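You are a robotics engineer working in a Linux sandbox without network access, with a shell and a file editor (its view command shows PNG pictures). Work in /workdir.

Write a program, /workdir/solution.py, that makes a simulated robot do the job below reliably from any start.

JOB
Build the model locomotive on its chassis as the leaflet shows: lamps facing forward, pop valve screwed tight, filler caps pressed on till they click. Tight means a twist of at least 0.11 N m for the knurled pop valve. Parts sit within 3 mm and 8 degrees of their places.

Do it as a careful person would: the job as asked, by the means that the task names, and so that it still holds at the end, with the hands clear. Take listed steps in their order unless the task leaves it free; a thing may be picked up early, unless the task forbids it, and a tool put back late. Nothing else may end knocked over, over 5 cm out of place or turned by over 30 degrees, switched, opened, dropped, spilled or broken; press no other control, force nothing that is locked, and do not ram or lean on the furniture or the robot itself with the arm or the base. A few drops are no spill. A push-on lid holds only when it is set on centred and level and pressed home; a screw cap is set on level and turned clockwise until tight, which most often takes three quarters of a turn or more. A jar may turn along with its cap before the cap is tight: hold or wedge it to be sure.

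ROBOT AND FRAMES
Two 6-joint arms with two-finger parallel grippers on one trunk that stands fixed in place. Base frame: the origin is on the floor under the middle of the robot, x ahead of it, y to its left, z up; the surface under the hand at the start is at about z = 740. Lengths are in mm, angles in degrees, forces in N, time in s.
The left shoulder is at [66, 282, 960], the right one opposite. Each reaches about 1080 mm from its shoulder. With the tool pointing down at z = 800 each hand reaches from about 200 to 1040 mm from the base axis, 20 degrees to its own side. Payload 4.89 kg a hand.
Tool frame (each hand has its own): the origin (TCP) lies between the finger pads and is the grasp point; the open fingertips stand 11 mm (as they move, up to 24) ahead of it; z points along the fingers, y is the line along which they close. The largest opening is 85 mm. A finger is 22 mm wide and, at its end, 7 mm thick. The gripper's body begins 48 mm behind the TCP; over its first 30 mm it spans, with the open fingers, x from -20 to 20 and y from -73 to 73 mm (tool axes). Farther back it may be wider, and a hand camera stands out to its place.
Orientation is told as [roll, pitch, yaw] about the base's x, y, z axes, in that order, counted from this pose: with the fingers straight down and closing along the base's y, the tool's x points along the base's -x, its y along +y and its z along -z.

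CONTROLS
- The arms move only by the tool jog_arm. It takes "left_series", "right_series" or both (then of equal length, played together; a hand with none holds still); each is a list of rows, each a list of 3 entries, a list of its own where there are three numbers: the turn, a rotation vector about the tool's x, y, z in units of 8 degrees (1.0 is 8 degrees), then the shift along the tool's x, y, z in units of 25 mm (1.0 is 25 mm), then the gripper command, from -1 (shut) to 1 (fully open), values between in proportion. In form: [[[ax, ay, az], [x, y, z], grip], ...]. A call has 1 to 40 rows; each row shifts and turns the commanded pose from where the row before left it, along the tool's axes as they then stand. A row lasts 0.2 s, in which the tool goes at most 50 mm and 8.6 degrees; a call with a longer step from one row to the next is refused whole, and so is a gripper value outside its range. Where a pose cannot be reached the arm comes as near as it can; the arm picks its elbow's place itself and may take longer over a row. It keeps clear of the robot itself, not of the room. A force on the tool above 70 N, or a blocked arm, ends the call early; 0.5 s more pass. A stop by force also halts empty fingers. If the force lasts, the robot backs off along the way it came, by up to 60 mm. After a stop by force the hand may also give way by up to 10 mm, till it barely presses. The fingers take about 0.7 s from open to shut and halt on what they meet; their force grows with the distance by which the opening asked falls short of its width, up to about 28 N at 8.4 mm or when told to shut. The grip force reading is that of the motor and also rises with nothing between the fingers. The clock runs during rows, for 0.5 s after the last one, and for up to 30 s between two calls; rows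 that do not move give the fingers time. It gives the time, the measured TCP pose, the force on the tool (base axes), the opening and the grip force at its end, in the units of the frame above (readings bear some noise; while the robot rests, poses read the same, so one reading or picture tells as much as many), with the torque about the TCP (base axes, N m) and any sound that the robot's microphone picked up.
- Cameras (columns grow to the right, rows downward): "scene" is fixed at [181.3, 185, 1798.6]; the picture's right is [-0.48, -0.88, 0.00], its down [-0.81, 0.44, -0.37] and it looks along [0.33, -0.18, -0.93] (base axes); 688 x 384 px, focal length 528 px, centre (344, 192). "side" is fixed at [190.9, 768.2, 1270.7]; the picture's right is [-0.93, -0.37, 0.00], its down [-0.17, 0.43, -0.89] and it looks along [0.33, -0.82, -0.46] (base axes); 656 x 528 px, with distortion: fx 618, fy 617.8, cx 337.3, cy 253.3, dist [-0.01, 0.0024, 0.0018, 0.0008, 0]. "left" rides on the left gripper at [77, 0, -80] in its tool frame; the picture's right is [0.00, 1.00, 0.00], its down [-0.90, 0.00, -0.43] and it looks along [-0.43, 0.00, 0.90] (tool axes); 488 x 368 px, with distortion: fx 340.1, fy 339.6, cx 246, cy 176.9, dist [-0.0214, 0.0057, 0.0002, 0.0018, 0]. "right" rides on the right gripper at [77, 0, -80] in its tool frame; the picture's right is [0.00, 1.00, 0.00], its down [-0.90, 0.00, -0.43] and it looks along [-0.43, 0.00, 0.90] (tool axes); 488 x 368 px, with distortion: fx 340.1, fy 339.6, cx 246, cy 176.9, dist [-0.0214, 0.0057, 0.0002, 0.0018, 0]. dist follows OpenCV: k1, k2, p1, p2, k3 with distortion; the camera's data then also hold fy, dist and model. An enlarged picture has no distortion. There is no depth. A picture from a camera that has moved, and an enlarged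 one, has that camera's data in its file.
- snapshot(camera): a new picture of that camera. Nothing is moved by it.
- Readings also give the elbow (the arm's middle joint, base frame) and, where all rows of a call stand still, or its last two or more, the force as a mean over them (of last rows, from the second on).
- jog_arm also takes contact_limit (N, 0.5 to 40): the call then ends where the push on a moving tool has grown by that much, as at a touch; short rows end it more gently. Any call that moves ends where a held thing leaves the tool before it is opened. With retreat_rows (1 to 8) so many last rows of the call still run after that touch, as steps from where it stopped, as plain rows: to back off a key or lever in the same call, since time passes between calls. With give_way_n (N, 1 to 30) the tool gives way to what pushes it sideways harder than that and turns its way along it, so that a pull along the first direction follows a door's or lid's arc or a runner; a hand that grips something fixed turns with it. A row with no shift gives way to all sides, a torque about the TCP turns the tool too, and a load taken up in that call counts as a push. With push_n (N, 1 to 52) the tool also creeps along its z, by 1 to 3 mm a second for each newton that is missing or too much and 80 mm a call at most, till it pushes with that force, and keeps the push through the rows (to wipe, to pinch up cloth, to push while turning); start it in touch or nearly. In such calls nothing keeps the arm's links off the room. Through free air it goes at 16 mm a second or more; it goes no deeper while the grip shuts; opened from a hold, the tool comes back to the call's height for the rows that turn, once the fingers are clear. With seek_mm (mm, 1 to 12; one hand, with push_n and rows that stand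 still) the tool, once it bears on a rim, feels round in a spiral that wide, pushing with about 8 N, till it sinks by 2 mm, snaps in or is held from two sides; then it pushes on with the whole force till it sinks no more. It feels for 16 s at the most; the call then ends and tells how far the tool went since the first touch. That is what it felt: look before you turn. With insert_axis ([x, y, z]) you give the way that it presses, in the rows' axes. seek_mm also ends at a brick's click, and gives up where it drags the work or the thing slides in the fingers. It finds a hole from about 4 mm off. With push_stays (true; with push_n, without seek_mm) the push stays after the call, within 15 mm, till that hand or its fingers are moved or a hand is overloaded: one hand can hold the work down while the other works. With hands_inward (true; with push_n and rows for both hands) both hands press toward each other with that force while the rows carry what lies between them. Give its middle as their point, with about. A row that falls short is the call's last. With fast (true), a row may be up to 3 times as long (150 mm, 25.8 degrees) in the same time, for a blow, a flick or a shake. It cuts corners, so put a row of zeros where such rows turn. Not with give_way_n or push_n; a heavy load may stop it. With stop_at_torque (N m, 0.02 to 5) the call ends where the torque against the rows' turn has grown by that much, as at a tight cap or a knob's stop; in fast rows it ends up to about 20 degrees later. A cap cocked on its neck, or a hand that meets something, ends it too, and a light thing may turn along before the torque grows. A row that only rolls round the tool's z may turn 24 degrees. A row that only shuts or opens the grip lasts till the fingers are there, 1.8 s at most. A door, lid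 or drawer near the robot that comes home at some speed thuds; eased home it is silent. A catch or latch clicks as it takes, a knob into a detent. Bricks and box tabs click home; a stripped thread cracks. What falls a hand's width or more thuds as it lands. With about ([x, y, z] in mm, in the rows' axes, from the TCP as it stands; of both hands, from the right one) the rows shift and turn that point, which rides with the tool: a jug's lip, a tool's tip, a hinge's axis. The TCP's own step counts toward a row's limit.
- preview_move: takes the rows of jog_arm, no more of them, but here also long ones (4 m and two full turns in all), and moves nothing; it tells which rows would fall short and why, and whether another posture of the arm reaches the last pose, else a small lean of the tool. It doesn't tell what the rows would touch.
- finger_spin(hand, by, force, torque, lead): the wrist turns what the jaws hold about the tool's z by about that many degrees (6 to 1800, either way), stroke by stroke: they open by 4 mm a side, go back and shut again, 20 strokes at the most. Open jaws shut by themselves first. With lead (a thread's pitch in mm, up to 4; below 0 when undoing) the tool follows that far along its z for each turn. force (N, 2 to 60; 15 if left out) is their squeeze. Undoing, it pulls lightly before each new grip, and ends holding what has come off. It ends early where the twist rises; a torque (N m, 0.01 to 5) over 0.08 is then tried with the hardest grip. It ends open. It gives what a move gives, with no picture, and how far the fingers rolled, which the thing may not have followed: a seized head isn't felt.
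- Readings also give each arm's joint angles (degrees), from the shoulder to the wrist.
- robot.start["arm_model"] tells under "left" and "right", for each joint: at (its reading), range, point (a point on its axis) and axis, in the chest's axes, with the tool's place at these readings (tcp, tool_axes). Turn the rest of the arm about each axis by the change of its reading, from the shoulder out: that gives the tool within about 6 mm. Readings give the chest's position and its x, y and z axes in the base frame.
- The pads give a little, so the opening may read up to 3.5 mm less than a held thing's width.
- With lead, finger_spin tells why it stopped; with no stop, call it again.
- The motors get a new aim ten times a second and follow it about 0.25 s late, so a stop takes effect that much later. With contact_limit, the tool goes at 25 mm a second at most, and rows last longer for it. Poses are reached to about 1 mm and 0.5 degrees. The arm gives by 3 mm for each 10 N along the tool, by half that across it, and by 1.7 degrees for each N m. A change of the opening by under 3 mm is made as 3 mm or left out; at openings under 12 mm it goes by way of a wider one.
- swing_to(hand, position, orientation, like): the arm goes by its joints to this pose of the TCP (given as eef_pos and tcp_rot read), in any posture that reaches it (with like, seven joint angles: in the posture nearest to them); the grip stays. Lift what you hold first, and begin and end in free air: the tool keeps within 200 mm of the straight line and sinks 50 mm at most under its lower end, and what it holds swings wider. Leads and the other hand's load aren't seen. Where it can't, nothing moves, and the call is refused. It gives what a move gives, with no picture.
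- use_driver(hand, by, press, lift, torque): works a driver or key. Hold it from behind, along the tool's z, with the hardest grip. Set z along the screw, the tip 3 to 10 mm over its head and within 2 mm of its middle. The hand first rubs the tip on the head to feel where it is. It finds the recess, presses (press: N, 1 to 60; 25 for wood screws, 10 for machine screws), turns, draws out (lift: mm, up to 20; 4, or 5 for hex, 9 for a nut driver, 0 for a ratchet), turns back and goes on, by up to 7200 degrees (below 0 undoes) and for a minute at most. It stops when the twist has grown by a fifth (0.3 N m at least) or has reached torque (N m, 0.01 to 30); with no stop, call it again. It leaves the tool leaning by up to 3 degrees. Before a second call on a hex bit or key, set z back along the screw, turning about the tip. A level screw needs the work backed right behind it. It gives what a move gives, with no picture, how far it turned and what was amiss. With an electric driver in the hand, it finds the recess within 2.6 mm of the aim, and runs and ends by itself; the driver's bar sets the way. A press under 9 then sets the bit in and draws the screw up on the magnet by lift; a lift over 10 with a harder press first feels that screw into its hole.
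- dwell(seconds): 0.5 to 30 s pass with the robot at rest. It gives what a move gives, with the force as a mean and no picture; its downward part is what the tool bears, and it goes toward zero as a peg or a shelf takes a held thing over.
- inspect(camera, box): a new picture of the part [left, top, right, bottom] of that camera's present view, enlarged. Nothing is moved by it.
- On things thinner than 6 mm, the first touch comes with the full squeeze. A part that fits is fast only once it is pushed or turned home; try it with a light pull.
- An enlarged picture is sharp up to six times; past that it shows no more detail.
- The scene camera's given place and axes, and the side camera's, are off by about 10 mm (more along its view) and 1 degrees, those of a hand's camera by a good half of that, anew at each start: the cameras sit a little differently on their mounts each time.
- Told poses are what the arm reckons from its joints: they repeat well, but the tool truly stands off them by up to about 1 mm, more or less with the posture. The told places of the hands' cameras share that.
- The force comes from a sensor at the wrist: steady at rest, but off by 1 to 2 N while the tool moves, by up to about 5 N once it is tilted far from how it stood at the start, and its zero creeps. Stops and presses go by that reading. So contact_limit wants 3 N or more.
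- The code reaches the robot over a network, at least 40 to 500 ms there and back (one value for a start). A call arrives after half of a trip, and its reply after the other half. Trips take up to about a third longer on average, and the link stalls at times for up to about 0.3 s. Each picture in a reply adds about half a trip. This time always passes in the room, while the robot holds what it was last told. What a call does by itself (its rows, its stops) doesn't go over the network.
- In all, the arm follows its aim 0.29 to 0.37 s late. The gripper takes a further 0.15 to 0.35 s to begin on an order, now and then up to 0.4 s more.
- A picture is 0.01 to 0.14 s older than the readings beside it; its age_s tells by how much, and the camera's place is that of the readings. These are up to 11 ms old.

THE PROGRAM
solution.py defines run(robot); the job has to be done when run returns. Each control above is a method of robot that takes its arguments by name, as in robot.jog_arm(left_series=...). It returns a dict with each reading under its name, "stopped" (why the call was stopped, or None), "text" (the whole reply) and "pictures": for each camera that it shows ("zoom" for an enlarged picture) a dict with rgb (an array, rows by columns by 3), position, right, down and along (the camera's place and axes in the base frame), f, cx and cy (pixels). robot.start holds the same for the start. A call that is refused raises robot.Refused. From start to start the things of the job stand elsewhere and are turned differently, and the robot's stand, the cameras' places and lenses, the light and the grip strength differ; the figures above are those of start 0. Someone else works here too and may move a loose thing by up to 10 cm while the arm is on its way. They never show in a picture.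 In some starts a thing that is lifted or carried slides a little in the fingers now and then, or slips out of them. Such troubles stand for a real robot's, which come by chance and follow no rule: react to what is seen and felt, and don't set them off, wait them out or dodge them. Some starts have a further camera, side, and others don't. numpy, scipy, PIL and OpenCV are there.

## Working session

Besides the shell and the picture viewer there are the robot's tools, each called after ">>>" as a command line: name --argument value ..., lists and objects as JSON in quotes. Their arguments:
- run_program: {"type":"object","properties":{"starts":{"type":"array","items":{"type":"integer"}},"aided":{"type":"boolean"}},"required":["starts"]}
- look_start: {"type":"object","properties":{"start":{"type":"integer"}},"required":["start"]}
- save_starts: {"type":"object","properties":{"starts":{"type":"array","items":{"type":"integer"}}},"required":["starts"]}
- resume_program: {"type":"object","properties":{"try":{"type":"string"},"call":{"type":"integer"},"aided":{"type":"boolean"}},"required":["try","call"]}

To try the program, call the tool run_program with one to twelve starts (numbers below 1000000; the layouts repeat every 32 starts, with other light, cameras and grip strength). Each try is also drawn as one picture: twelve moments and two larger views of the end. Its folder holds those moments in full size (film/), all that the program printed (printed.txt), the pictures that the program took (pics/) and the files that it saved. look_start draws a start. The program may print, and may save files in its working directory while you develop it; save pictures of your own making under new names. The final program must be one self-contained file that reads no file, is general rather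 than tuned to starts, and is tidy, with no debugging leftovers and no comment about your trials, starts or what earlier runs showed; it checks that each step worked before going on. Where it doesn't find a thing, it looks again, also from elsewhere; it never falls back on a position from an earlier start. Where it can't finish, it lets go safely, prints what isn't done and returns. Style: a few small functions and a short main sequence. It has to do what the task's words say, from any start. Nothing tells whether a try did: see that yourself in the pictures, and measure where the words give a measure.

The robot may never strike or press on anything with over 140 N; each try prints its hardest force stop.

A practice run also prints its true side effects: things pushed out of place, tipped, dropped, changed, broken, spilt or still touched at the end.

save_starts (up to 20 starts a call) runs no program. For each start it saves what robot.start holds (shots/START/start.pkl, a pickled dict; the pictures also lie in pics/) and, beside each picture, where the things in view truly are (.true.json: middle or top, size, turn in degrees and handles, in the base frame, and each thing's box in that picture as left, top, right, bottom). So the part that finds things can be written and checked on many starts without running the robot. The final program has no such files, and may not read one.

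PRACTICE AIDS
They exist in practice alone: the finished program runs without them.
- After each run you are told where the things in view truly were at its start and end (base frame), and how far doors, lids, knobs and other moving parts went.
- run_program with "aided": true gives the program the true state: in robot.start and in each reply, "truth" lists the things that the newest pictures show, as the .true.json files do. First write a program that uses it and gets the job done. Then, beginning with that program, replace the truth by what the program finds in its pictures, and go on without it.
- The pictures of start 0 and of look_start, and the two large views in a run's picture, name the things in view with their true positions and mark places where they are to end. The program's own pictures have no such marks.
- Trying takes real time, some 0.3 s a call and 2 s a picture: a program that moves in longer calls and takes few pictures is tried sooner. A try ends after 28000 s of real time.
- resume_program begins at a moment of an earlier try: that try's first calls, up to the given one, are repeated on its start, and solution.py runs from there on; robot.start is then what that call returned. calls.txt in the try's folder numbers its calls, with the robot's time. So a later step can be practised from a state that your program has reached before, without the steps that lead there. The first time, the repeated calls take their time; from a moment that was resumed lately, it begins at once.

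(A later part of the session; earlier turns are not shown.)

>>> run_program --starts '[0,1]'

```text
start 0: the program ran to its end; ended at 2342 s after 966 calls; force stops 0; side effects: none; picture: runs/016_start0/film.png
truly, at the start (base frame, mm): side tank middle [558.0, 347.0, 758.0], turned 45.0 degrees; side tank middle [379.0, 60.0, 765.0], turned 110.0 degrees; green boiler middle [656.0, 249.0, 785.0], turned -83.0 degrees; black smokebox middle [630.0, -283.0, 786.0], turned -90.0 degrees; smokebox door middle [416.0, -85.0, 768.0], turned -74.0 degrees; copper capped chimney middle [642.0, -351.0, 772.0], turned 22.0 degrees; brass dome middle [571.0, -464.0, 755.0], turned 88.0 degrees; red gas tank middle [352.0, -155.0, 751.0], turned -88.0 degrees; cab front middle [533.0, 142.0, 797.0], turned -90.0 degrees; coal bunker middle [533.0, 227.0, 797.0], turned -90.0 degrees; cab roof middle [425.0, -472.0, 753.0], turned 78.0 degrees; front buffer middle [406.0, -35.0, 756.0], turned -40.0 degrees; white head lamp middle [624.0, 125.0, 761.0], turned 171.0 degrees; front buffer middle [465.0, -161.0, 757.0], turned -5.0 degrees; white head lamp middle [660.0, -96.0, 761.0], turned 59.0 degrees; tank filler cap middle [501.0, 60.0, 755.0], turned -154.0 degrees
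truly, at the end (base frame, mm): side tank middle [541.0, -80.0, 839.0], turned -90.0 degrees; side tank middle [619.0, -80.0, 839.0], turned 90.0 degrees; green boiler middle [580.0, -85.0, 857.0], turned -90.0 degrees; black smokebox middle [580.0, -161.0, 858.0], turned -90.0 degrees; smokebox door middle [580.0, -181.0, 855.0], turned -90.0 degrees; copper capped chimney middle [581.0, -160.0, 906.0], turned -28.0 degrees; brass dome middle [581.0, -107.0, 895.0], turned -42.0 degrees; red gas tank middle [581.0, 3.0, 843.0], turned 71.0 degrees; cab front middle [581.0, -20.0, 869.0], turned -90.0 degrees; coal bunker middle [580.0, 31.0, 869.0], turned -90.0 degrees; cab roof middle [580.0, 2.0, 919.0], turned 89.0 degrees; front buffer middle [548.0, -202.0, 807.0], turned -91.0 degrees; white head lamp middle [622.0, -192.0, 833.0], turned -90.0 degrees; front buffer middle [612.0, -202.0, 807.0], turned -90.0 degrees; white head lamp middle [539.0, -192.0, 833.0], turned -90.0 degrees; tank filler cap middle [541.0, -80.0, 858.0], turned 134.0 degrees
Trying again: the side tank is no longer where it was.
Trying again: no free way for the hand.
Trying again: no free way for the hand.
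Trying again: no free way for the hand.
Trying again: no free way for the hand.
Trying again: no free way for the hand.
Trying again: no free way for the hand.
Trying again: no free way for the hand.
Trying again: no free way for the hand.
Trying again: the lamp has slid too far in the fingers.
The locomotive is built.

start 1: the program ran to its end; ended at 556 s after 299 calls; force stops 0; side effects: none; picture: runs/016_start1/film.png
truly, at the start (base frame, mm): side tank middle [453.0, 140.0, 767.0], turned 57.0 degrees; side tank middle [535.0, 31.0, 767.0], turned 147.0 degrees; green boiler middle [538.0, 344.0, 776.0], turned -160.0 degrees; black smokebox middle [944.0, -90.0, 786.0], turned -124.0 degrees; smokebox door middle [849.0, -206.0, 768.0], turned 168.0 degrees; copper capped chimney middle [1026.0, -104.0, 772.0], turned -89.0 degrees; brass dome middle [1053.0, -152.0, 764.0], turned 128.0 degrees; red gas tank middle [766.0, -163.0, 771.0], turned 31.0 degrees; cab front middle [595.0, 159.0, 797.0], turned -45.0 degrees; coal bunker middle [535.0, 219.0, 797.0], turned -45.0 degrees; cab roof middle [945.0, -317.0, 759.0], turned 115.0 degrees; front buffer middle [792.0, -129.0, 757.0], turned -37.0 degrees; white head lamp middle [441.0, 75.0, 749.0], turned -94.0 degrees; front buffer middle [653.0, -146.0, 747.0], turned -1.0 degrees; white head lamp middle [616.0, 8.0, 761.0], turned 128.0 degrees; tank filler cap middle [660.0, 26.0, 755.0], turned -45.0 degrees
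truly, at the end (base frame, mm): side tank middle [757.0, 8.0, 839.0], turned 135.0 degrees; side tank middle [812.0, 63.0, 839.0], turned 135.0 degrees; green boiler middle [538.0, 344.0, 776.0], turned -160.0 degrees; black smokebox middle [944.0, -90.0, 786.0], turned -124.0 degrees; smokebox door middle [849.0, -206.0, 768.0], turned 168.0 degrees; copper capped chimney middle [1026.0, -104.0, 772.0], turned -89.0 degrees; brass dome middle [1053.0, -152.0, 764.0], turned 128.0 degrees; red gas tank middle [766.0, -163.0, 771.0], turned 31.0 degrees; cab front middle [595.0, 159.0, 797.0], turned -45.0 degrees; coal bunker middle [535.0, 219.0, 797.0], turned -45.0 degrees; cab roof middle [945.0, -317.0, 759.0], turned 115.0 degrees; front buffer middle [792.0, -129.0, 757.0], turned -37.0 degrees; white head lamp middle [441.0, 75.0, 749.0], turned -94.0 degrees; front buffer middle [653.0, -146.0, 747.0], turned -1.0 degrees; white head lamp middle [616.0, 8.0, 761.0], turned 128.0 degrees; tank filler cap middle [812.0, 63.0, 858.0], turned -44.0 degrees
Stopped: the filler cap could not be put on.
Not done: filler cap, boiler, smokebox, chimney, dome, pop valve, smokebox door, gas tank, coal bunker, cab front, cab roof, buffer, buffer, lamp, lamp.
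```

```bash
cd /workdir; W=150 ./L 016_start0 | grep -v -E "survey|chassis 0|spotted" | sed 's/ side tank//; s/ filler cap//' | cut -c1-130 | head -220
```

```text
27#20 calibration right [-3.02 0.49 -5.63 -0.4 -0.06 -0.37 1.58 -4.12 5.7 0.36 -0.17] 0.44 [579.17 -78.31 821.88 -0. 0. -89.63]
53#40 calibration left [3.22 -1.41 6.4 -0.41 0.22 0.19 3.15 3.3 -6.11 -0.14 -0.05] 0.39 [579.39 -80.03 820.82 -0. 0. -90.22]
147#90 =====
162#99 examined left 45 0.76 0.79 [-1.6 0. 0.2 -2.2 1.1 -179.1]
163#99 plan left cost 1.32 w 23.6 grip [-0. 0. 30.13] leans [(15.0), (0.0)]
167#104 last look 46 0.8 198 [0.06 -0.01 0.05] [-0.65 -0.31 -0.04]
169#107 gripped opening 23.9 of 23.6 miss [0.4 -0.3 -0.75 0.14 -0.38 -0.28] F [-1.1 -1.5 0.5]
175#112 in hand 47 0.52 [-0.03 -0.04 -0.03] [-0.14 -0.08 -0.32]
175#112 slid? 0.54 [0. -0.04 -0.25] [-0.13 -0.23 -0.32]
176#113 chassis 48 0.67 83 [-0.82 -0.13 0. ] [0.03 -0.82 0. -0. -0. -0.13]
179#115 touch [0.04 0.19 0.8 -0.14 -0.13 0.12] F [-0.1 -0.2 0.7] op 23.9
186#124 examined left 50 0.84 0.99 [0. 0.3 0.6 0.5 -0.1 -0.4]
186#124 in place? [-0.01 0.17 0.59] 0.68
186#124 =====
193#130 examined left 52 0.8 0.92 [1.6 0.3 -1.2 0.4 -0. 0. ]
193#130 plan left cost 1.22 w 23.6 grip [-0. 0. 30.13] leans [(0.0), (0.0)]
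196#135 last look 53 0.02 197 [0. 0. -0.03] [0.06 -0.06 0. ]
196#135 SETBACK the is no longer where it was
196#135 =====
201#142 examined left 55 0.68 0.87 [-85.6 31.9 0.3 1.6 -0.4 176. ]
204#145 examined left 56 0.64 0.9 [-0.7 -0.8 -0.7 -0.4 1. -1.4]
208#148 examined left 57 0.65 0.89 [0. 0.1 -0. 0.1 -0.7 179.9]
208#148 plan left cost 1.21 w 23.6 grip [-0. 0. 30.13] leans [(0.0), (0.0)]
211#153 last look 58 0.92 197 [0.03 0. -0.26] [0.44 -0.31 0.02]
213#156 gripped opening 23.9 of 23.6 miss [0.09 0.28 0.69 -0.07 0.01 0.34] F [-0.9 -0.5 0.1]
220#161 in hand 59 0.49 [0.2 -0.02 0.04] [-0.08 -0.18 -0.04]
221#161 slid? 0.66 [0.93 -0.03 -0.65] [-0.12 -0.68 -0.11]
222#162 chassis 60 0.63 55 [0.37 -0.26 0. ] [0.31 -0.45 0. -0. 0. -0.15]
225#164 touch [-0. -0.31 1.12 -0.15 -0.11 0.28] F [-0.2 0.7 0.4] op 23.9
233#173 examined left 62 0.78 0.99 [-0.2 -0. 0.4 0. -0.2 -0.5]
233#173 in place? [-0.29 -0.02 0.44] 0.52
233#173 =====
240#179 examined left 64 0.77 0.96 [0.8 0. 1. -0.8 1.1 -180. ]
242#179 plan right cost 1.84 w 16.0 grip [-0. 0. 27.35] leans [(1.0), (0.0)]
252#187 last look 65 0.9 79 [-0.01 0.02 -0. ] [0.15 -0.02 -0.01]
254#190 gripped opening 16.1 of 16.0 miss [-0. 0.47 -0.33 -0.08 -0.26 -0. ] F [0.4 1.3 2. ]
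261#195 in hand 66 0.84 [0.04 0.07 0.03] [0.05 -0.09 -0. ]
261#196 chassis 67 0.82 276 [0.46 0.06 0. ] [0.3 0.01 0. -0. -0. -0.09]
264#198 touch [-0.61 0.29 2.93 -0. 0.07 0.16] F [1.1 0.3 1.1] op 16.1
271#207 examined right 69 0.92 0.44 [0.2 -0. 0.1 0. -0.1 -0. ]
271#207 in place? [0.09 0.16 2.1 ] 0.14
275#212 touched [0.32 -0.38 0.88] [0.9 0. 0.4]
278#213 < jog_arm {'push_n': 32, 'insert_axis': [-0.00, -0.00, 0.99]} {'heard': 'snap'} | heard: snap
278#213 pressed True [0.33 -0.69 2.18] [-4.6 -0.8 32.2]
285#221 examined right 71 0.9 0.28 [0.1 -0.1 1.3 -0.2 -0.4 0. ]
285#221 in place? [0.21 0.16 1.4 ] 0.51
285#221 =====
290#227 examined right 73 0.85 0.98 [-0.4 0.6 0.1 2. 0.2 0.9]
291#227 plan right cost 2.22 w 16.0 grip [-0. 0. 27.35] leans [(1.0), (0.0)]
296#232 last look 74 0.87 77 [0.02 -0.01 0. ] [-0.2 0.17 -0.01]
298#235 gripped opening 16.1 of 16.0 miss [0.19 -0.07 -0.78 0.01 0.04 -0.4 ] F [0.9 -0.1 0.2]
304#240 in hand 75 0.87 [-0.13 -0.07 -0.08] [-0.04 -0.02 -0. ]
305#241 chassis 76 0.81 124 [-0.28 0.28 0. ] [0.01 -0.27 0. -0. -0. -0.09]
308#243 touch [-0.32 0.41 2.2 -0.36 0.13 0.15] F [1. -0.5 0.8] op 16.1
315#252 examined right 78 0.9 0.53 [0. 0.2 0.2 -0. -0.2 -0.1]
315#252 in place? [-0.03 0.19 2.23] 0.25
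318#257 touched [-0.26 0.08 0.99] [0.5 -0.2 1. ]
321#258 < jog_arm {'push_n': 32, 'insert_axis': [0.00, 0.0, 0.99]} {'heard': 'snap'} | heard: snap
321#258 pressed True [-0.56 0.36 2.29] [-5.5 -3.8 32.5]
327#266 examined right 80 0.81 0.38 [0.2 0.3 0.3 -0.1 -0.6 -0.3]
327#266 in place? [0.06 0.56 0.56] 0.89
327#266 ===== boiler
339#274 examined boiler left 82 0.61 0.89 [-0.4 -0.7 -0.4 -0.6 0.9 -1. ]
339#274 plan left cost 2.74 w 59.9 grip [-1.05 0. 78.5 ] leans [(1.0), (0.0)]
344#279 last look 83 0.75 297 [-0.02 0.04 0.08] [-0.28 -0.41 -0.04]
346#282 gripped boiler opening 59.6 of 59.9 miss [0.11 0.52 0.49 0.27 0.31 -0.08] F [0.4 -0.1 0.9]
351#287 in hand 84 0.68 [-0.03 -0.03 0.03] [-0.14 -0.27 0.06]
352#288 chassis 85 0.75 177 [0.39 0.09 0. ] [-0.08 0.14 0. -0. -0. -0.28]
354#290 touch [0.29 -0.12 0.9 0.09 -0.04 0.04] F [-0.1 -0.3 -1.9] op 59.6
361#299 examined boiler left 87 0.75 0.8 [0.2 0.4 0.8 0.4 0.2 -0.2]
361#299 in place? boiler [0.26 0.15 0.79] 0.52
361#299 ===== smokebox
371#307 examined smokebox right 89 0.69 0.57 [0.7 -0.2 0.1 -0.7 -0.6 1.8]
371#307 plan right cost 1.12 w 54.0 grip [-0. 0. 43.03] leans [(0.0), (0.0)]
376#312 last look 90 0.7 314 [-0.05 0.07 0.12] [-0. -0.13 -0.05]
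378#315 gripped smokebox opening 53.6 of 54.0 miss [0.25 -0.18 0.41 -0.12 -0.16 0.23] F [0.6 0.1 -0.3]
382#320 in hand 91 0.51 [0.21 0.04 0.13] [0.07 -0.32 0.1 ]
383#320 slid? 0.55 [1.09 0.03 -0.3 ] [0.11 -1.32 0.02]
384#321 chassis 92 0.92 60 [-0.04 -0.2 0. ] [0.12 -0.03 0. -0. -0. -0.19]
387#323 touch [-0.47 -0.57 1.39 0.07 -0.03 -0.01] F [0.8 0.4 -2.1] op 53.6
388#324 push [-0.62 -0.2 1.19 0.17 -0.23 -0.01] F [-0.7 0. 6. ]
398#333 examined smokebox right 94 0.72 0.28 [-0.7 0.2 0.5 -0.6 0.4 -180. ]
402#336 examined smokebox right 95 0.7 0.26 [-0.1 -0. 0.2 -0.2 0. -179.8]
406#339 examined smokebox right 96 0.69 0.28 [0.1 0. 0. -0. -0.1 -0.1]
406#339 in place? smokebox [-0.43 0.08 0.67] 0.33
406#339 ===== chimney
412#345 examined chimney right 98 0.77 0.71 [-0.8 0.2 -0.2 0.1 1. -0.5]
413#345 plan right cost 2.38 w 23.0 grip [-0. 0. 54.6] leans [(0.0), (0.0)]
416#350 last look 99 0.83 151 [-0.06 0.05 -0. ] [0.13 0.1 -0. ]
417#353 gripped chimney opening 21.6 of 23.0 miss [0. 0.01 -0.16 -0.21 0.05 -0. ] F [0.6 -0.1 0.1]
423#358 in hand 100 0.81 [-0.08 0.06 -0.05] [0.42 0.07 -0. ]
423#359 chassis 101 0.91 87 [-0.11 0.07 0. ] [0.05 -0.26 0. -0. -0. -0.11]
426#361 touch [-0.27 0.63 0.56 0.54 0.1 -0.13] F [1. 0.1 0. ] op 21.6
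433#370 examined chimney right 103 0.76 0.44 [-0. 0.4 0.5 -0.2 -0. -0. ]
433#370 in place? chimney [-0.04 0.46 0.46] 0.21
433#370 ===== dome
440#376 examined dome right 105 0.83 0.98 [-1.1 -0.4 -0.2 1.5 -0.6 -0. ]
441#376 plan right cost 1.2 w 28.0 grip [-0. 0. 29.26] leans [(0.0), (0.0)]
447#382 last look 106 0.78 74 [-0.05 -0. 0. ] [-0.05 0.48 0. ]
449#385 gripped dome opening 27.6 of 28.0 miss [0. 0.23 0.05 0.07 -0.28 0.07] F [0.5 0.2 0.1]
457#391 in hand 107 0.71 [-0.11 0.08 -0.14] [-0.16 -0.15 -0. ]
458#392 chassis 108 0.91 91 [0.06 -0.13 0. ] [0.18 -0.2 0. -0. -0. -0.12]
462#394 touch [-0.18 0.46 1.22 -0. 0.19 0.03] F [0.8 0.2 0.4] op 27.6
465#395 push [-0.18 0.51 1.12 0.1 0.19 0.03] F [-0.7 -0.7 6.8]
475#404 examined dome right 110 0.87 0.78 [0. 0.8 1.1 -0. -0.1 -0. ]
475#404 in place? dome [-0.42 0.67 1.14] 0.14
475#404 ===== pop valve
485#410 examined pop valve right 112 0.81 0.98 [-0.5 0.8 -0.4 1.2 0.9 -81.9]
487#410 plan right cost 2.35 w 19.8 grip [-0. 0. 28.94] leans [(0.0), (0.0)]
491#415 last look 113 0.74 87 [-0.01 -0.01 0. ] [0.02 0.36 -0.01]
494#418 gripped pop valve opening 20.0 of 19.8 miss [-0. 0.47 -0.27 -0.26 -0.32 0.15] F [0.8 -0.1 -0.3]
501#423 in hand 114 0.72 [0.17 0.01 0.16] [0.09 -0.39 -0. ]
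502#424 chassis 115 0.92 32 [0.62 -0.03 -0. ] [0.21 0.43 0. -0. -0. -0.09]
505#426 touch [0.3 0.1 4.91 -0.33 -0.23 -0.13] F [0.7 0.4 0.5] op 20.0
515#435 examined pop valve right 117 0.83 0.51 [0.3 -0.1 -0.2 -0.7 -0.3 0. ]
515#435 in place? pop valve [-0.24 -0.15 4.34] 0.77
519#435 plan right cost 1.53 w 19.8 grip [-0. 0. 25.44] leans [(0.0), (0.0)]
525#440 last look 118 0.8 88 [-0.06 -0.01 -0. ] [0.47 0.18 0.01]
527#443 gripped pop valve opening 20.0 of 19.8 miss [0.48 -0.2 -0.46 -0.35 -0.24 0.09] F [1.2 0.1 0.3]
559#444 < finger_spin {'hand': 'right', 'by': 720, 'torque': 0.15, 'lead': 1.5} {'fingers rolled': 720.0, 'strokes': 5} | fingers 
559#444 sunk 2.6 [0.5 0.2 -0.2]
587#445 < finger_spin {'hand': 'right', 'by': 720, 'torque': 0.15, 'lead': 1.5} {'stopped': 'the twist at the wrist rose to the to
587#445 sunk 3.6 [0.8 0.2 -0.6]
596#446 < finger_spin {'hand': 'right', 'by': 720, 'torque': 0.15, 'lead': 1.5} {'stopped': 'the twist at the wrist rose to the to
596#446 sunk 3.6 [0.4 -0.1 -0.2]
605#455 examined pop valve right 120 0.79 0.48 [-0.3 0.6 0.2 1.2 0.3 -0.6]
605#455 in place? pop valve [-0.79 0.76 0.92] 1.23
605#455 ===== smokebox door
612#461 examined smokebox door right 122 0.76 0.21 [0.2 -0.2 0.6 -0.5 -0.8 9.6]
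613#461 plan right cost 2.35 w 13.0 grip [-15.5 0. 26.84] leans [(22.0), (15.0)]
618#466 last look 123 0.82 221 [0.1 0.05 0.27] [0.09 -0.74 0.04]
619#469 gripped smokebox door opening 12.9 of 13.0 miss [-0.01 -0.39 -0.12 0.03 0.01 -0.11] F [0.7 1.5 0.1]
625#474 in hand 124 0.75 [0.13 0.03 0.05] [-0.04 0.2 0.17]
626#475 chassis 125 0.93 358 [-0.14 -0.02 0. ] [0.2 -0.47 0. -0. -0. -0.05]
629#477 touch [0.83 -0.33 -0.49 0.11 -0.07 -0.05] F [0.5 -2.2 -1.2] op 12.9
637#486 examined smokebox door right 127 0.76 -0.22 [0.6 0.4 -0.3 0.4 -0.1 0. ]
637#486 in place? smokebox door [0.55 0.41 -0.29] 0.4
637#486 ===== gas tank
642#492 examined gas tank right 129 0.76 0.69 [-2.4 -1.9 -0.5 -3. 2.4 -13.7]
643#492 plan right cost 3.13 w 22.0 grip [-11. 0. 42.65] leans [(48.0), (45.0)]
648#498 last look 130 0.65 156 [-0. 0.02 -0.15] [-0.98 -0.17 -0.03]
649#501 gripped gas tank opening 22.1 of 22.0 miss [-0.37 0.24 -0.11 0.13 -0.23 -0.09] F [-3.2 5.8 -1.6]
656#507 in hand 131 0.59 [-0.03 0.01 0.07] [0.07 -0.34 -0.07]
657#508 chassis 132 0.8 245 [0.93 0.15 0. ] [0.06 0.37 0. -0. -0. -0.1 ]
658#510 touch [-0.78 0.28 6.27 -0.18 0.18 0.09] F [-2.6 6.4 -2.9] op 22.1
660#511 push [-0.13 0.36 0.29 -0.11 -0.42 -0.04] F [-3. 4.5 7.2]
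668#520 examined gas tank right 134 0.9 0.97 [0.6 -0.1 0.5 -0.3 0. 0. ]
668#520 in place? gas tank [0.18 0.53 0.51] 0.33
668#520 ===== coal bunker
820#628 examined coal bunker left 200 0.59 0.72 [0.6 -2. -1.7 -0.8 -0.1 -0.7]
820#628 plan left cost 1.53 w 7.6 grip [7.2 0. 102.65] leans [(0.0), (0.0)]
825#633 last look 201 0.75 159 [0.1 -0.06 -0.36] [0.14 -0.01 -0.01]
827#636 gripped coal bunker opening 8.1 of 7.6 miss [0.86 -0.09 -0.19 -0.11 0.36 -0.02] F [-1. 0.4 -0.4]
832#641 in hand 202 0.77 [-0.03 -0.01 -0.01] [-0.19 -0.08 0.34]
833#642 chassis 203 0.79 162 [0.16 0.1 0. ] [-0.05 0.37 0. -0. -0. -0.19]
836#644 touch [0.34 -0.26 0.41 0.03 -0.03 0.08] F [-0.3 0.9 -2.1] op 8.1
843#653 examined coal bunker left 205 0.71 0.54 [-0.1 0. 1.7 -0.4 0. -0. ]
843#653 in place? coal bunker [-0.03 0.39 1.74] 0.44
843#653 ===== cab front
849#659 examined cab front left 207 0.75 0.84 [0.6 -0.4 -0. -0.5 0.4 -0.6]
850#659 plan left cost 1.09 w 7.6 grip [0. 0. 102.65] leans [(0.0), (0.0)]
853#664 last look 208 0.73 159 [-0.09 -0.05 -0.2 ] [-0.5 0.13 -0.01]
855#667 gripped cab front opening 8.1 of 7.6 miss [-0.1 -0.16 -0.31 0.22 -0.19 -0.23] F [-0.3 0.8 0.3]
861#672 in hand 209 0.67 [-0.01 -0.02 0.01] [-0.36 -0.23 0.23]
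861#673 chassis 210 0.87 164 [0.15 0. 0. ] [-0.05 0.29 0. -0. -0. -0.41]
865#675 touch [-0.01 0.37 0.95 0.17 0.02 -0.12] F [0.4 0.8 0.6] op 8.1
874#684 examined cab front left 212 0.76 0.71 [-0.2 0.1 0.6 0.1 -0.1 -0.1]
874#684 in place? cab front [0.24 -0. 0.56] 0.17
874#684 ===== cab roof
884#692 examined cab roof right 214 0.75 0.69 [-1. -0.9 0.6 -0.3 -0.2 -179.8]
885#692 plan right cost 1.01 w 29.6 grip [-0. 0. 28.17] leans [(7.0), (0.0)]
888#697 last look 215 0.78 297 [0.01 -0.04 0.13] [0.01 0.17 0.01]
891#700 gripped cab roof opening 29.9 of 29.6 miss [-0.35 0.1 0.35 -0.15 -0.13 0.24] F [-0.3 -0.5 -0.1]
898#705 in hand 216 0.67 [0.16 0.01 0.03] [0.01 -0.1 -0.19]
899#706 chassis 217 0.4 8 [0.27 -0. 0. ] [-0.05 0.54 0. -0. -0. -0.43]
902#708 touch [0.39 -0.01 0.72 0.11 0.03 -0.11] F [0. 0.1 0.4] op 29.9
910#717 examined cab roof right 219 0.7 0.86 [0.4 0.3 0.7 0.1 -0. -0.1]
910#717 in place? cab roof [-0.45 -0.31 0.69] 0.19
910#717 ===== buffer
917#723 examined buffer right 221 0.77 0.49 [0.9 0.2 -0.1 -2.4 0.8 -176.3]
918#723 plan right cost 2.62 w 21.8 grip [-16.08 0. 21.68] leans [(3.0), (21.0)]
923#728 last look 222 0.66 140 [0. -0.02 -0.09] [0.18 -0.08 -0.01]
925#731 gripped buffer opening 21.6 of 21.8 miss [0.18 0.49 0.64 -0.01 -0.08 0.32] F [0.5 -0.4 0.6]
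932#736 in hand 223 0.76 [-0.23 0.01 -0.09] [0.01 -0.09 -0.04]
932#737 chassis 224 0.77 201 [0.01 -0.29 0. ] [0.28 0.17 0. -0. -0. -0.35]
936#739 touch [-0.21 0.16 -0.29 0.21 0.1 0.04] F [1.3 -3. 0.2] op 21.6
945#748 examined buffer right 226 0.73 0.23 [0.6 0.4 0.5 -0.2 2. 0.2]
945#748 in place? buffer [0.63 0.23 0.51] 2.02
945#748 ===== buffer
952#754 examined buffer right 228 0.72 0.65 [0. -0.2 0.3 0.3 -0.6 -3.5]
952#754 plan right cost 2.54 w 21.8 grip [16.08 0. 21.68] leans [(1.0), (15.0)]
958#759 last look 229 0.75 89 [0.02 0.03 0.11] [-0.32 -0.25 0. ]
960#762 gripped buffer opening 21.6 of 21.8 miss [0.04 0.26 0.46 0.19 -0.34 -0.39] F [0.1 -0.7 0. ]
967#767 in hand 230 0.64 [-0.16 0. -0.13] [-0.04 -0.36 -0.14]
968#768 chassis 231 0.76 69 [-0.37 0.41 0. ] [-0.11 -0.08 0. -0. -0. -0.4 ]
971#770 touch [-0.26 0.31 0.46 -0.23 -0.04 0.13] F [-0.1 -1.7 -0.7] op 21.6
980#779 examined buffer right 233 0.8 0.11 [-0.4 0.2 0.4 -0.5 -2.7 -0.7]
980#779 in place? buffer [0.46 -0.18 0.42] 2.76
980#779 ===== lamp
988#785 examined lamp right 235 0.63 0.33 [-0.5 0. 1.3 -0.1 2.6 2.4]
1000#785 plan left cost 3.77 w 17.9 grip [1.05 -14.82 30.58] leans [(15.0), (15.0)]
1015#789 SETBACK no free way for the hand
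1015#789 ===== lamp
1028#796 examined lamp right 237 0.57 0.53 [0.3 -0.2 0.2 0.5 -0.9 0.3]
1040#796 plan left cost 3.31 w 17.9 grip [1.05 -14.82 30.58] leans [(16.0), (15.0)]
1055#800 SETBACK no free way for the hand
1055#800 ===== lamp
1070#807 examined lamp right 239 0.57 0.53 [-0. -0. 0. 0.2 -0. -0.5]
1080#807 plan left cost 3.47 w 17.9 grip [1.05 -14.82 30.58] leans [(16.0), (15.0)]
1094#811 SETBACK no free way for the hand
1094#811 ===== lamp
1108#818 examined lamp right 241 0.61 0.52 [0.4 0. 0.2 0.1 -0.1 -0.4]
1120#818 plan left cost 3.56 w 17.9 grip [1.05 -14.82 30.58] leans [(16.0), (15.0)]
1136#822 SETBACK no free way for the hand
1136#822 ===== lamp
1150#829 examined lamp right 243 0.58 0.52 [-0.3 -0.1 -0.3 -0.1 0.1 0.6]
1160#829 plan left cost 3.3 w 17.9 grip [1.05 -14.82 30.58] leans [(16.0), (15.0)]
1174#833 SETBACK no free way for the hand
1174#833 ===== lamp
1190#840 examined lamp right 245 0.57 0.52 [-0.1 0.2 0.1 -0.1 0.2 0.1]
```

View /workdir/runs/016_start0/film.png

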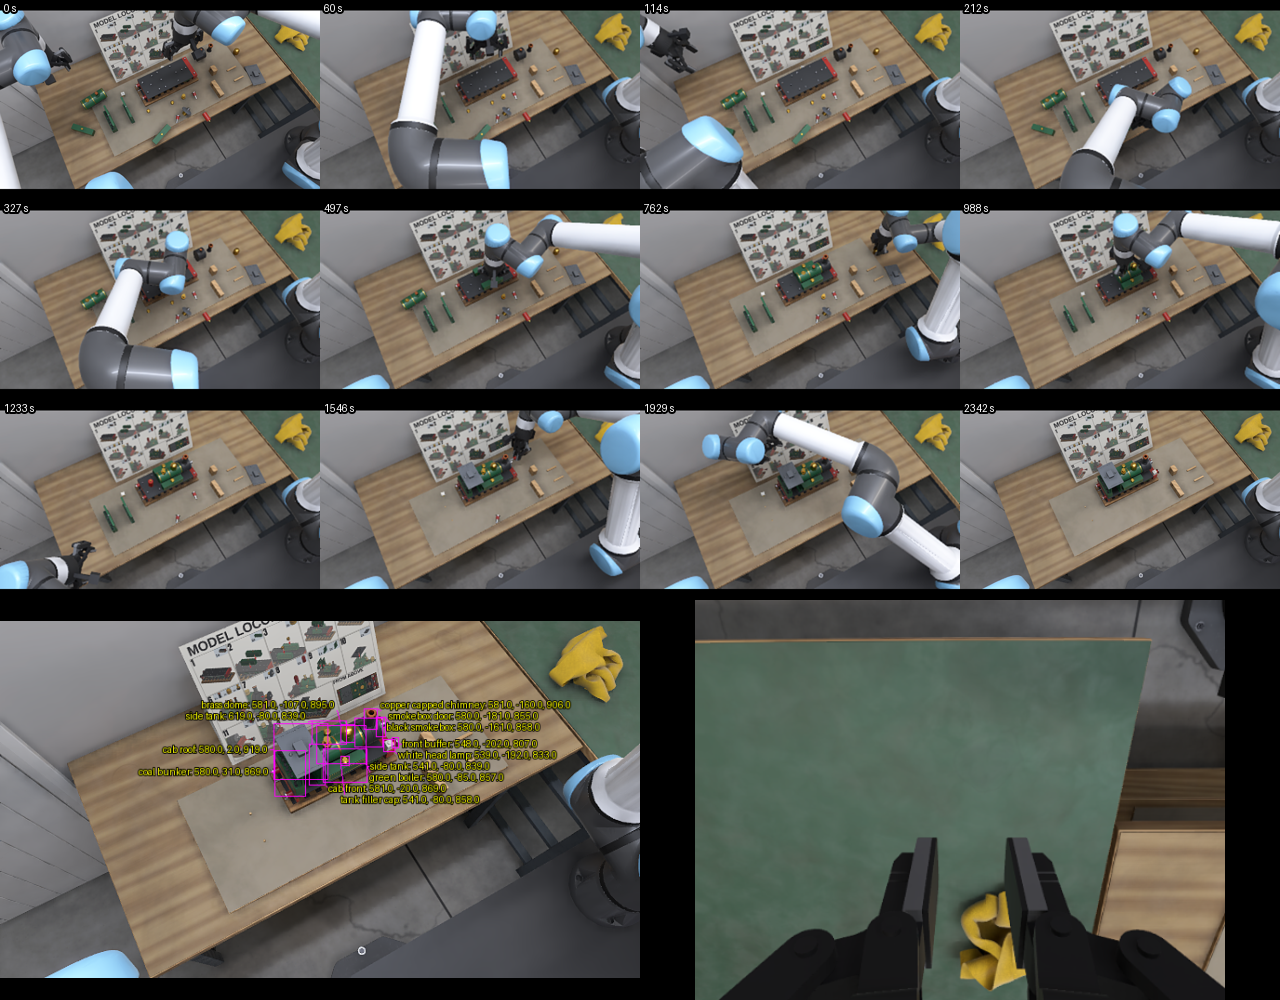

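```bash
cd /workdir; W=330 ./L 016_start0 | awk -F'#' '$1>=988 && $1<=1015 || $1>1230' | cut -c1-260 | head -60; ./L 016_start0 | grep -E "survey.*(bunker|front)"; echo; W=170 ./L 016_start1 | grep -v -E "spotted|chassis 0" | head -110
```

```text
988#785 examined lamp right 235 0.63 0.33 [-0.5 0. 1.3 -0.1 2.6 2.4]
1000#785 plan left cost 3.77 w 17.9 grip [1.05 -14.82 30.58] leans [(15.0), (15.0)]
1015#789 SETBACK no free way for the hand
1015#789 ===== lamp
1242#851 plan left cost 3.69 w 17.9 grip [1.05 -14.82 30.58] leans [(15.0), (15.0)]
1258#855 SETBACK no free way for the hand
1258#855 ===== lamp
1270#862 examined lamp right 249 0.6 0.52 [0.1 0.2 -0. 0.4 -0.1 -0.2]
1280#862 plan left cost 3.7 w 17.9 grip [1.05 -14.82 30.58] leans [(16.0), (15.0)]
1293#866 SETBACK no free way for the hand
1293#866 ===== lamp
1306#873 examined lamp right 251 0.55 0.5 [-0.1 0.5 0.1 2.6 -0.2 0.3]
1314#873 plan right cost 4.29 w 17.9 grip [1.05 -12.23 32.82] leans [(18.0), (15.0)]
1323#879 last look 252 0.59 96 [0.01 -0.01 -0.12] [0.04 0.19 0.01]
1325#882 gripped lamp opening 17.9 of 17.9 miss [-0.74 -0.2 -0.58 -0.07 -0.13 -0.11] F [1.5 -1.8 1.1]
1335#887 in hand 253 0.48 [-0.03 0.05 -0.06] [0.16 -0.07 0.05]
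1335#887 slid? 0.62 [-0.55 0.07 -0.45] [0.08 -4.66 0.1 ]
1335#887 SETBACK the lamp has slid too far in the fingers
1339#892 in hand 254 0.6 [-0.14 0.08 -0.1 ] [0.11 -0.18 0.09]
1345#896 ===== lamp
1358#906 examined lamp left 256 0.61 0.58 [-2. -1.2 0.2 -3.9 8.1 -2.8]
1368#906 plan left cost 2.81 w 17.9 grip [1.05 8.44 28.81] leans [(2.0), (0.0)]
1374#911 last look 257 0.69 97 [-0.04 0.07 0.19] [0.12 0.19 -0. ]
1376#914 gripped lamp opening 17.9 of 17.9 miss [-0.31 -0.4 -0.02 -0.35 -0.17 -0.05] F [0.4 0.3 1.6]
1385#919 in hand 258 0.49 [0.1 -0.06 0.05] [-0.06 -0.15 -0.04]
1386#919 slid? 0.5 [0.02 -0.06 -0.14] [-0.04 -2.23 -0.04]
1387#920 chassis 259 0.9 96 [0.18 -0.11 0. ] [0.02 0.04 0. -0. -0. -0.37]
1391#922 touch [-0.36 0.22 0.52 0.17 0.04 0.26] F [0.2 0.2 1.4] op 17.9
1402#931 examined lamp left 261 0.73 0.37 [-0.8 0.7 0.6 1.3 3.4 -0.3]
1402#931 in place? lamp [-0.09 0.4 0.52] 3.62
1402#931 ===== lamp
1410#937 examined lamp left 263 0.62 0.6 [-0.2 0.5 -0.6 -0.2 1.5 0.6]
1411#937 plan left cost 2.12 w 17.9 grip [1.05 -5.37 31.04] leans [(15.0), (15.0)]
1416#942 last look 264 0.73 95 [0.01 -0.03 -0.06] [0.11 -0.49 -0.01]
1419#945 gripped lamp opening 17.9 of 17.9 miss [-0.33 -0.13 0.72 0.23 -0.18 0.06] F [0.7 0.2 0. ]
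1428#950 in hand 265 0.57 [-0.27 -0.05 -0.27] [-0.09 0.31 -0.06]
1428#951 chassis 266 0.85 110 [0.02 -0.12 -0. ] [0.17 0.14 0. -0. -0. -0.41]
1433#953 touch [-0.08 0.44 8.86 0.14 -0.22 -0.01] F [-0.7 -0.1 0.6] op 17.9
1436#954 push [-0.33 -0.01 4.36 0.04 -0.12 0.02] F [-0.5 1.2 -0.8]
1446#955 < jog_arm {'push_n': 12, 'insert_axis': [0.26, 0.00, 0.96], 'seek_mm': 4} {'stopped': 'stopped in row 5 (left hand): it sank and bears again, or is held from two sides; the commanded pose is now the measured one', 'the left tool went since the first t
1446#955 seek [-0.97 -0.39 0.84 1.04 -0.41 -0.07] F [0.8 -1.3 1.3]
1457#964 examined lamp left 268 0.75 0.69 [-0.5 0.2 0.6 1.7 0.2 -0.2]
1457#964 in place? lamp [-0.43 -0.12 0.64] 1.75
94#90 survey 0.66 coal bunker 0.34 0.52 [-326. 89. -70. -1. -8. 92.]
97#90 survey 0.66 cab front 0.55 0.84 [-223. -47. -71. -0. 0. -0.]
124#90 survey 0.0 coal bunker 0.3 0.7 [-140. -198. -76. 9. 3. -70.]
127#90 survey 0.0 cab front 0.55 0.84 [-223. -47. -71. -0. 0. -0.]
706#570 survey 0.66 coal bunker 0.31 0.56 [-232. -46. -70. -2. 2. 0.]
709#570 survey 0.66 cab front 0.58 0.84 [-223. -47. -71. -0. 0. -0.]
721#570 survey 0.0 coal bunker 0.31 0.56 [-232. -46. -70. -2. 2. 0.]
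725#570 survey 0.0 cab front 0.58 0.84 [-223. -47. -71. -0. 0. -0.]
776#620 survey 0.66 coal bunker 0.61 0.83 [-308. -44. -70. 1. -0. 0.]
780#620 survey 0.66 cab front 0.58 0.85 [-223. -45. -71. 0. -0. 0.]
790#620 survey 0.0 coal bunker 0.61 0.83 [-308. -44. -70. 1. -0. 0.]
794#620 survey 0.0 cab front 0.59 0.85 [-223. -45. -71. 0. -0. 0.]

27#21 calibration right [-3.93 1.35 0.14 -0.4 -0.48 -0.01 -1.12 -7.38 -0.4 -0.03 -0.39] 0.34 [785.84 34.77 821.2 -0. -0. -44.67]
51#41 calibration left [-3.09 3.97 7.95 -0.33 0.07 -0.47 -6.59 2.42 -5.82 0.46 -0.47] 0.43 [785.01 35.97 820.76 -0. -0. -44.88]
89#91 survey 0.66 boiler 0.77 0.78 [-393. 46. -81. -0. 0. -115.]
91#91 survey 0.66 coal bunker 0.64 0.79 [-307. -42. -71. -1. -0. 0.]
94#91 survey 0.66 cab front 0.68 0.87 [-223. -45. -70. 0. 0. -0.]
95#91 survey 0.66 cab roof 0.68 0.6 [359. -138. -70. -2. 13. -19.]
98#91 survey 0.66 side tank 0.7 0.97 [-175. -179. -71. 1. 0. 12.]
100#91 survey 0.66 side tank 0.78 0.98 [-310. -159. -71. 1. 1. 102.]
103#91 survey 0.66 smokebox 0.6 0.69 [200. 23. -71. 0. 1. -80.]
104#91 survey 0.66 smokebox door 0.59 0.47 [214. -126. -51. 15. -51. 27.]
106#91 survey 0.66 gas tank 0.62 0.92 [126. -154. -71. 0. -1. -93.]
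107#91 survey 0.66 dome 0.63 0.85 [323. 56. -71. -5. -3. 108.]
108#91 survey 0.66 chimney 0.65 0.58 [268. 71. -71. 0. 3. -75.]
108#91 survey 0.66 pop valve 0.75 0.85 [-4. -88. -61. -126. -1. -128.]
110#91 survey 0.66 buffer 0.35 0.71 [378. -156. -58. -0. 6. 74.]
112#91 survey 0.66 lamp 0.66 0.41 [-100. -138. -71. 2. -0. 172.]
112#91 survey 0.66 lamp 0.81 0.61 [-269. -203. -72. 53. -78. 58.]
114#91 survey 0.66 filler cap 0.74 0.88 [-82. -95. -71. -2. -1. -45.]
115#91 survey 0.66 filler cap 0.75 0.9 [-140. -84. -71. 2. 0. 30.]
118#91 survey 0.0 coal bunker 0.74 0.82 [-307. -45. -71. 0. -0. -0.]
123#91 survey 0.0 smokebox 0.59 0.69 [199. 22. -71. -2. 1. -80.]
124#91 survey 0.0 smokebox door 0.61 0.47 [214. -127. -51. 17. -51. 30.]
126#91 survey 0.0 gas tank 0.62 0.92 [126. -154. -71. -1. -0. 46.]
128#91 survey 0.0 dome 0.62 0.86 [323. 56. -71. -5. -3. 109.]
129#91 survey 0.0 chimney 0.65 0.58 [268. 71. -71. -2. 3. -150.]
130#91 survey 0.0 buffer 0.7 0.64 [121. -111. -64. -66. 50. -79.]
130#91 survey 0.0 buffer 0.36 0.66 [368. -189. -51. -13. 9. 67.]
130#91 ===== side tank
146#99 examined side tank left 45 0.86 0.94 [-0. -0.1 -0.6 -0.8 0.2 0.1]
147#99 plan left cost 0.96 w 23.6 grip [-0. 0. 30.13] leans [(1.0), (0.0)]
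150#104 last look 46 0.84 198 [-0. 0.02 -0.02] [0.32 0.4 -0. ]
152#107 gripped side tank opening 24.0 of 23.6 miss [0.45 0.39 -0.14 -0.31 -0.02 0.11] F [-0.2 0.4 -0.5]
158#112 in hand 47 0.73 [-0. 0.04 0.08] [0.22 -0.13 0.13]
158#113 chassis 48 0.71 74 [0.82 -0.17 0. ] [0.63 0.45 0. 0. 0. -0.11]
161#115 touch [-0.06 0.29 0.62 0.03 -0.03 -0.02] F [-0.3 -0.7 1. ] op 24.0
169#124 examined side tank left 50 0.87 0.65 [-0.5 0.7 0.4 0.4 -0. 0. ]
169#124 in place? side tank [-0.53 0.59 0.36] 0.39
169#124 ===== side tank
174#130 examined side tank left 52 0.9 0.93 [0.7 -0.2 -0.2 -1.2 0.3 -0.1]
174#130 plan left cost 0.98 w 23.6 grip [-0. 0. 30.13] leans [(0.0), (0.0)]
178#135 last look 53 0.77 197 [0.03 0.01 0.06] [0.13 -1.01 -0. ]
180#138 gripped side tank opening 24.0 of 23.6 miss [0.12 0.07 0.67 0.06 0.23 -0.04] F [-0.4 0.1 -0.1]
186#143 in hand 54 0.83 [0.11 0.01 0.1 ] [0.06 0.05 0.08]
186#144 chassis 55 0.65 51 [-0.1 0.16 0. ] [0.44 0.5 0. -0. 0. -0.11]
189#146 touch [-0. 0.18 0.8 0.13 -0.22 -0.28] F [0.5 -0.5 -0.3] op 24.0
196#155 examined side tank left 57 0.89 0.97 [-0.5 0.2 0.8 0.9 0. -0.2]
196#155 in place? side tank [-0.52 -0.13 0.84] 0.94
196#155 ===== filler cap
201#161 examined filler cap left 59 0.88 0.98 [-1. 0.8 -0. 1.8 1.6 1.4]
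203#161 plan left cost 1.9 w 16.0 grip [-0. 0. 27.35] leans [(0.0), (0.0)]
206#166 last look 60 0.87 77 [-0. -0.01 -0. ] [0.22 0.58 0. ]
209#169 gripped filler cap opening 15.5 of 16.0 miss [-0.25 -0.55 -0.24 -0.16 0.32 -0.03] F [-0.2 0.3 -0.4]
216#174 in hand 61 0.73 [0.09 0.09 0.04] [0.02 -0.11 0. ]
217#175 chassis 62 0.83 278 [0.17 0.36 0. ] [0.27 0.87 0. -0. 0. -0.17]
219#177 touch [-0.22 -0.35 5.97 -0.05 0.25 0.05] F [-0.1 0.4 -0.3] op 15.5
222#178 < jog_arm {'push_n': 8, 'insert_axis': [-0.01, 3.85e-07, 0.99]} {'heard': 'snap'} | heard: snap
222#178 push [-0.43 -0.16 1.37 -0.15 0.25 0.05] F [-0.5 0.5 7.8]
233#187 examined filler cap left 64 0.91 0.4 [-1. 0.4 -0.1 0.2 -0.1 -2.6]
233#187 in place? filler cap [-0.68 -0.85 1.91] 0.19
237#192 touched [-0.03 0.38 1.6 ] [-0.4 0.6 0.3]
237#192 pressed True [-0.03 0.38 1.6 ] [-0.4 0.6 0.3]
245#200 examined filler cap left 66 0.85 0.34 [-0.5 0.5 1.5 0.3 0.1 0.4]
245#200 in place? filler cap [-1.24 -1.18 1.39] 0.46
245#200 ===== filler cap
250#206 examined filler cap left 68 0.7 0.96 [-0.6 -0.1 0.5 -1.4 0.9 73.2]
251#206 plan left cost 1.92 w 16.0 grip [-0. 0. 27.35] leans [(0.0), (0.0)]
255#211 last look 69 0.9 79 [0.01 0.02 0. ] [0.37 -0.08 -0.01]
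257#214 gripped filler cap opening 15.5 of 16.0 miss [0.16 0.32 -0.07 -0.33 -0.21 -0.14] F [-0.9 0.7 -0.2]
267#219 in hand 70 0.87 [-0.42 -0.07 -0.24] [0.01 0.05 -0. ]
267#220 chassis 71 0.85 263 [-0.79 -0.94 0. ] [0.33 -0.35 0. -0. 0. -0.13]
270#222 touch [0.41 0.47 5.26 -0.05 0.21 0.25] F [0. -0.5 -1.2] op 15.5
272#223 push [-0.22 0.53 2.46 0.05 0.31 0.25] F [-1.5 0.7 7. ]
274#224 < jog_arm {} {'heard': 'snap'} | heard: snap
281#232 examined filler cap left 73 0.8 0.5 [-0.2 -0.1 0.9 -0.1 1.4 -2. ]
281#232 in place? filler cap [-0.1 0.02 2.87] 1.42
285#237 touched [-0.12 0.49 1.35] [-0.7 0.1 -0.2]
285#237 pressed True [-0.12 0.49 1.35] [-0.7 0.1 -0.2]
293#245 examined filler cap left 75 0.84 0.44 [-0.6 0. 1.8 -0.7 -0.8 2.1]
293#245 in place? filler cap [-0.15 0.67 2.66] 0.99
293#245 ===== filler cap
301#251 examined filler cap left 77 0.75 0.43 [0.3 -0.3 0.7 0.5 -0.3 -0.7]
301#251 in place? filler cap [-0.39 0.31 3.33] 0.37
301#251 in place? filler cap [-0.39 0.31 3.33] 0.37
301#251 ===== filler cap
307#257 examined filler cap left 79 0.91 0.45 [-0.1 -0.2 -0.8 0.3 -0.2 -0.7]
307#257 in place? filler cap [-0.69 0.38 2.56] 0.08
307#257 in place? filler cap [-0.69 0.38 2.56] 0.08
307#257 ===== filler cap
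313#263 examined filler cap left 81 0.93 0.45 [0. -0.1 0.4 -0.1 -0.1 -2.4]
313#263 in place? filler cap [-0.76 0.32 2.94] 0.13
313#263 in place? filler cap [-0.76 0.32 2.94] 0.13
313#263 ===== filler cap
318#269 examined filler cap left 83 0.91 0.46 [0.1 0.2 -0.2 0.1 0. -0.4]
318#269 in place? filler cap [-0.61 0.27 2.69] 0.01
318#269 in place? filler cap [-0.61 0.27 2.69] 0.01
318#269 ===== filler cap
324#275 examined filler cap left 85 0.83 0.44 [-0.3 0. -0. 0.4 0.8 2.8]
324#275 in place? filler cap [-0.66 0.51 2.64] 0.9
324#275 in place? filler cap [-0.66 0.51 2.64] 0.9
324#275 ===== filler cap
329#281 examined filler cap left 87 0.87 0.44 [0.2 -0. 0. 0.2 -0.5 -2.8]
329#281 in place? filler cap [-0.7 0.35 2.68] 0.67
329#281 in place? filler cap [-0.7 0.35 2.68] 0.67
329#281 ===== filler cap
335#287 examined filler cap left 89 0.92 0.45 [-0.2 -0. -0. -0.6 -0. 2.5]
335#287 in place? filler cap [-0.72 0.56 2.65] 0.26
335#287 in place? filler cap [-0.72 0.56 2.65] 0.26
335#287 ===== filler cap
341#293 examined filler cap left 91 0.91 0.45 [0.3 -0. -0.1 0. -0.2 1.2]
341#293 in place? filler cap [-0.67 0.28 2.56] 0.11
```

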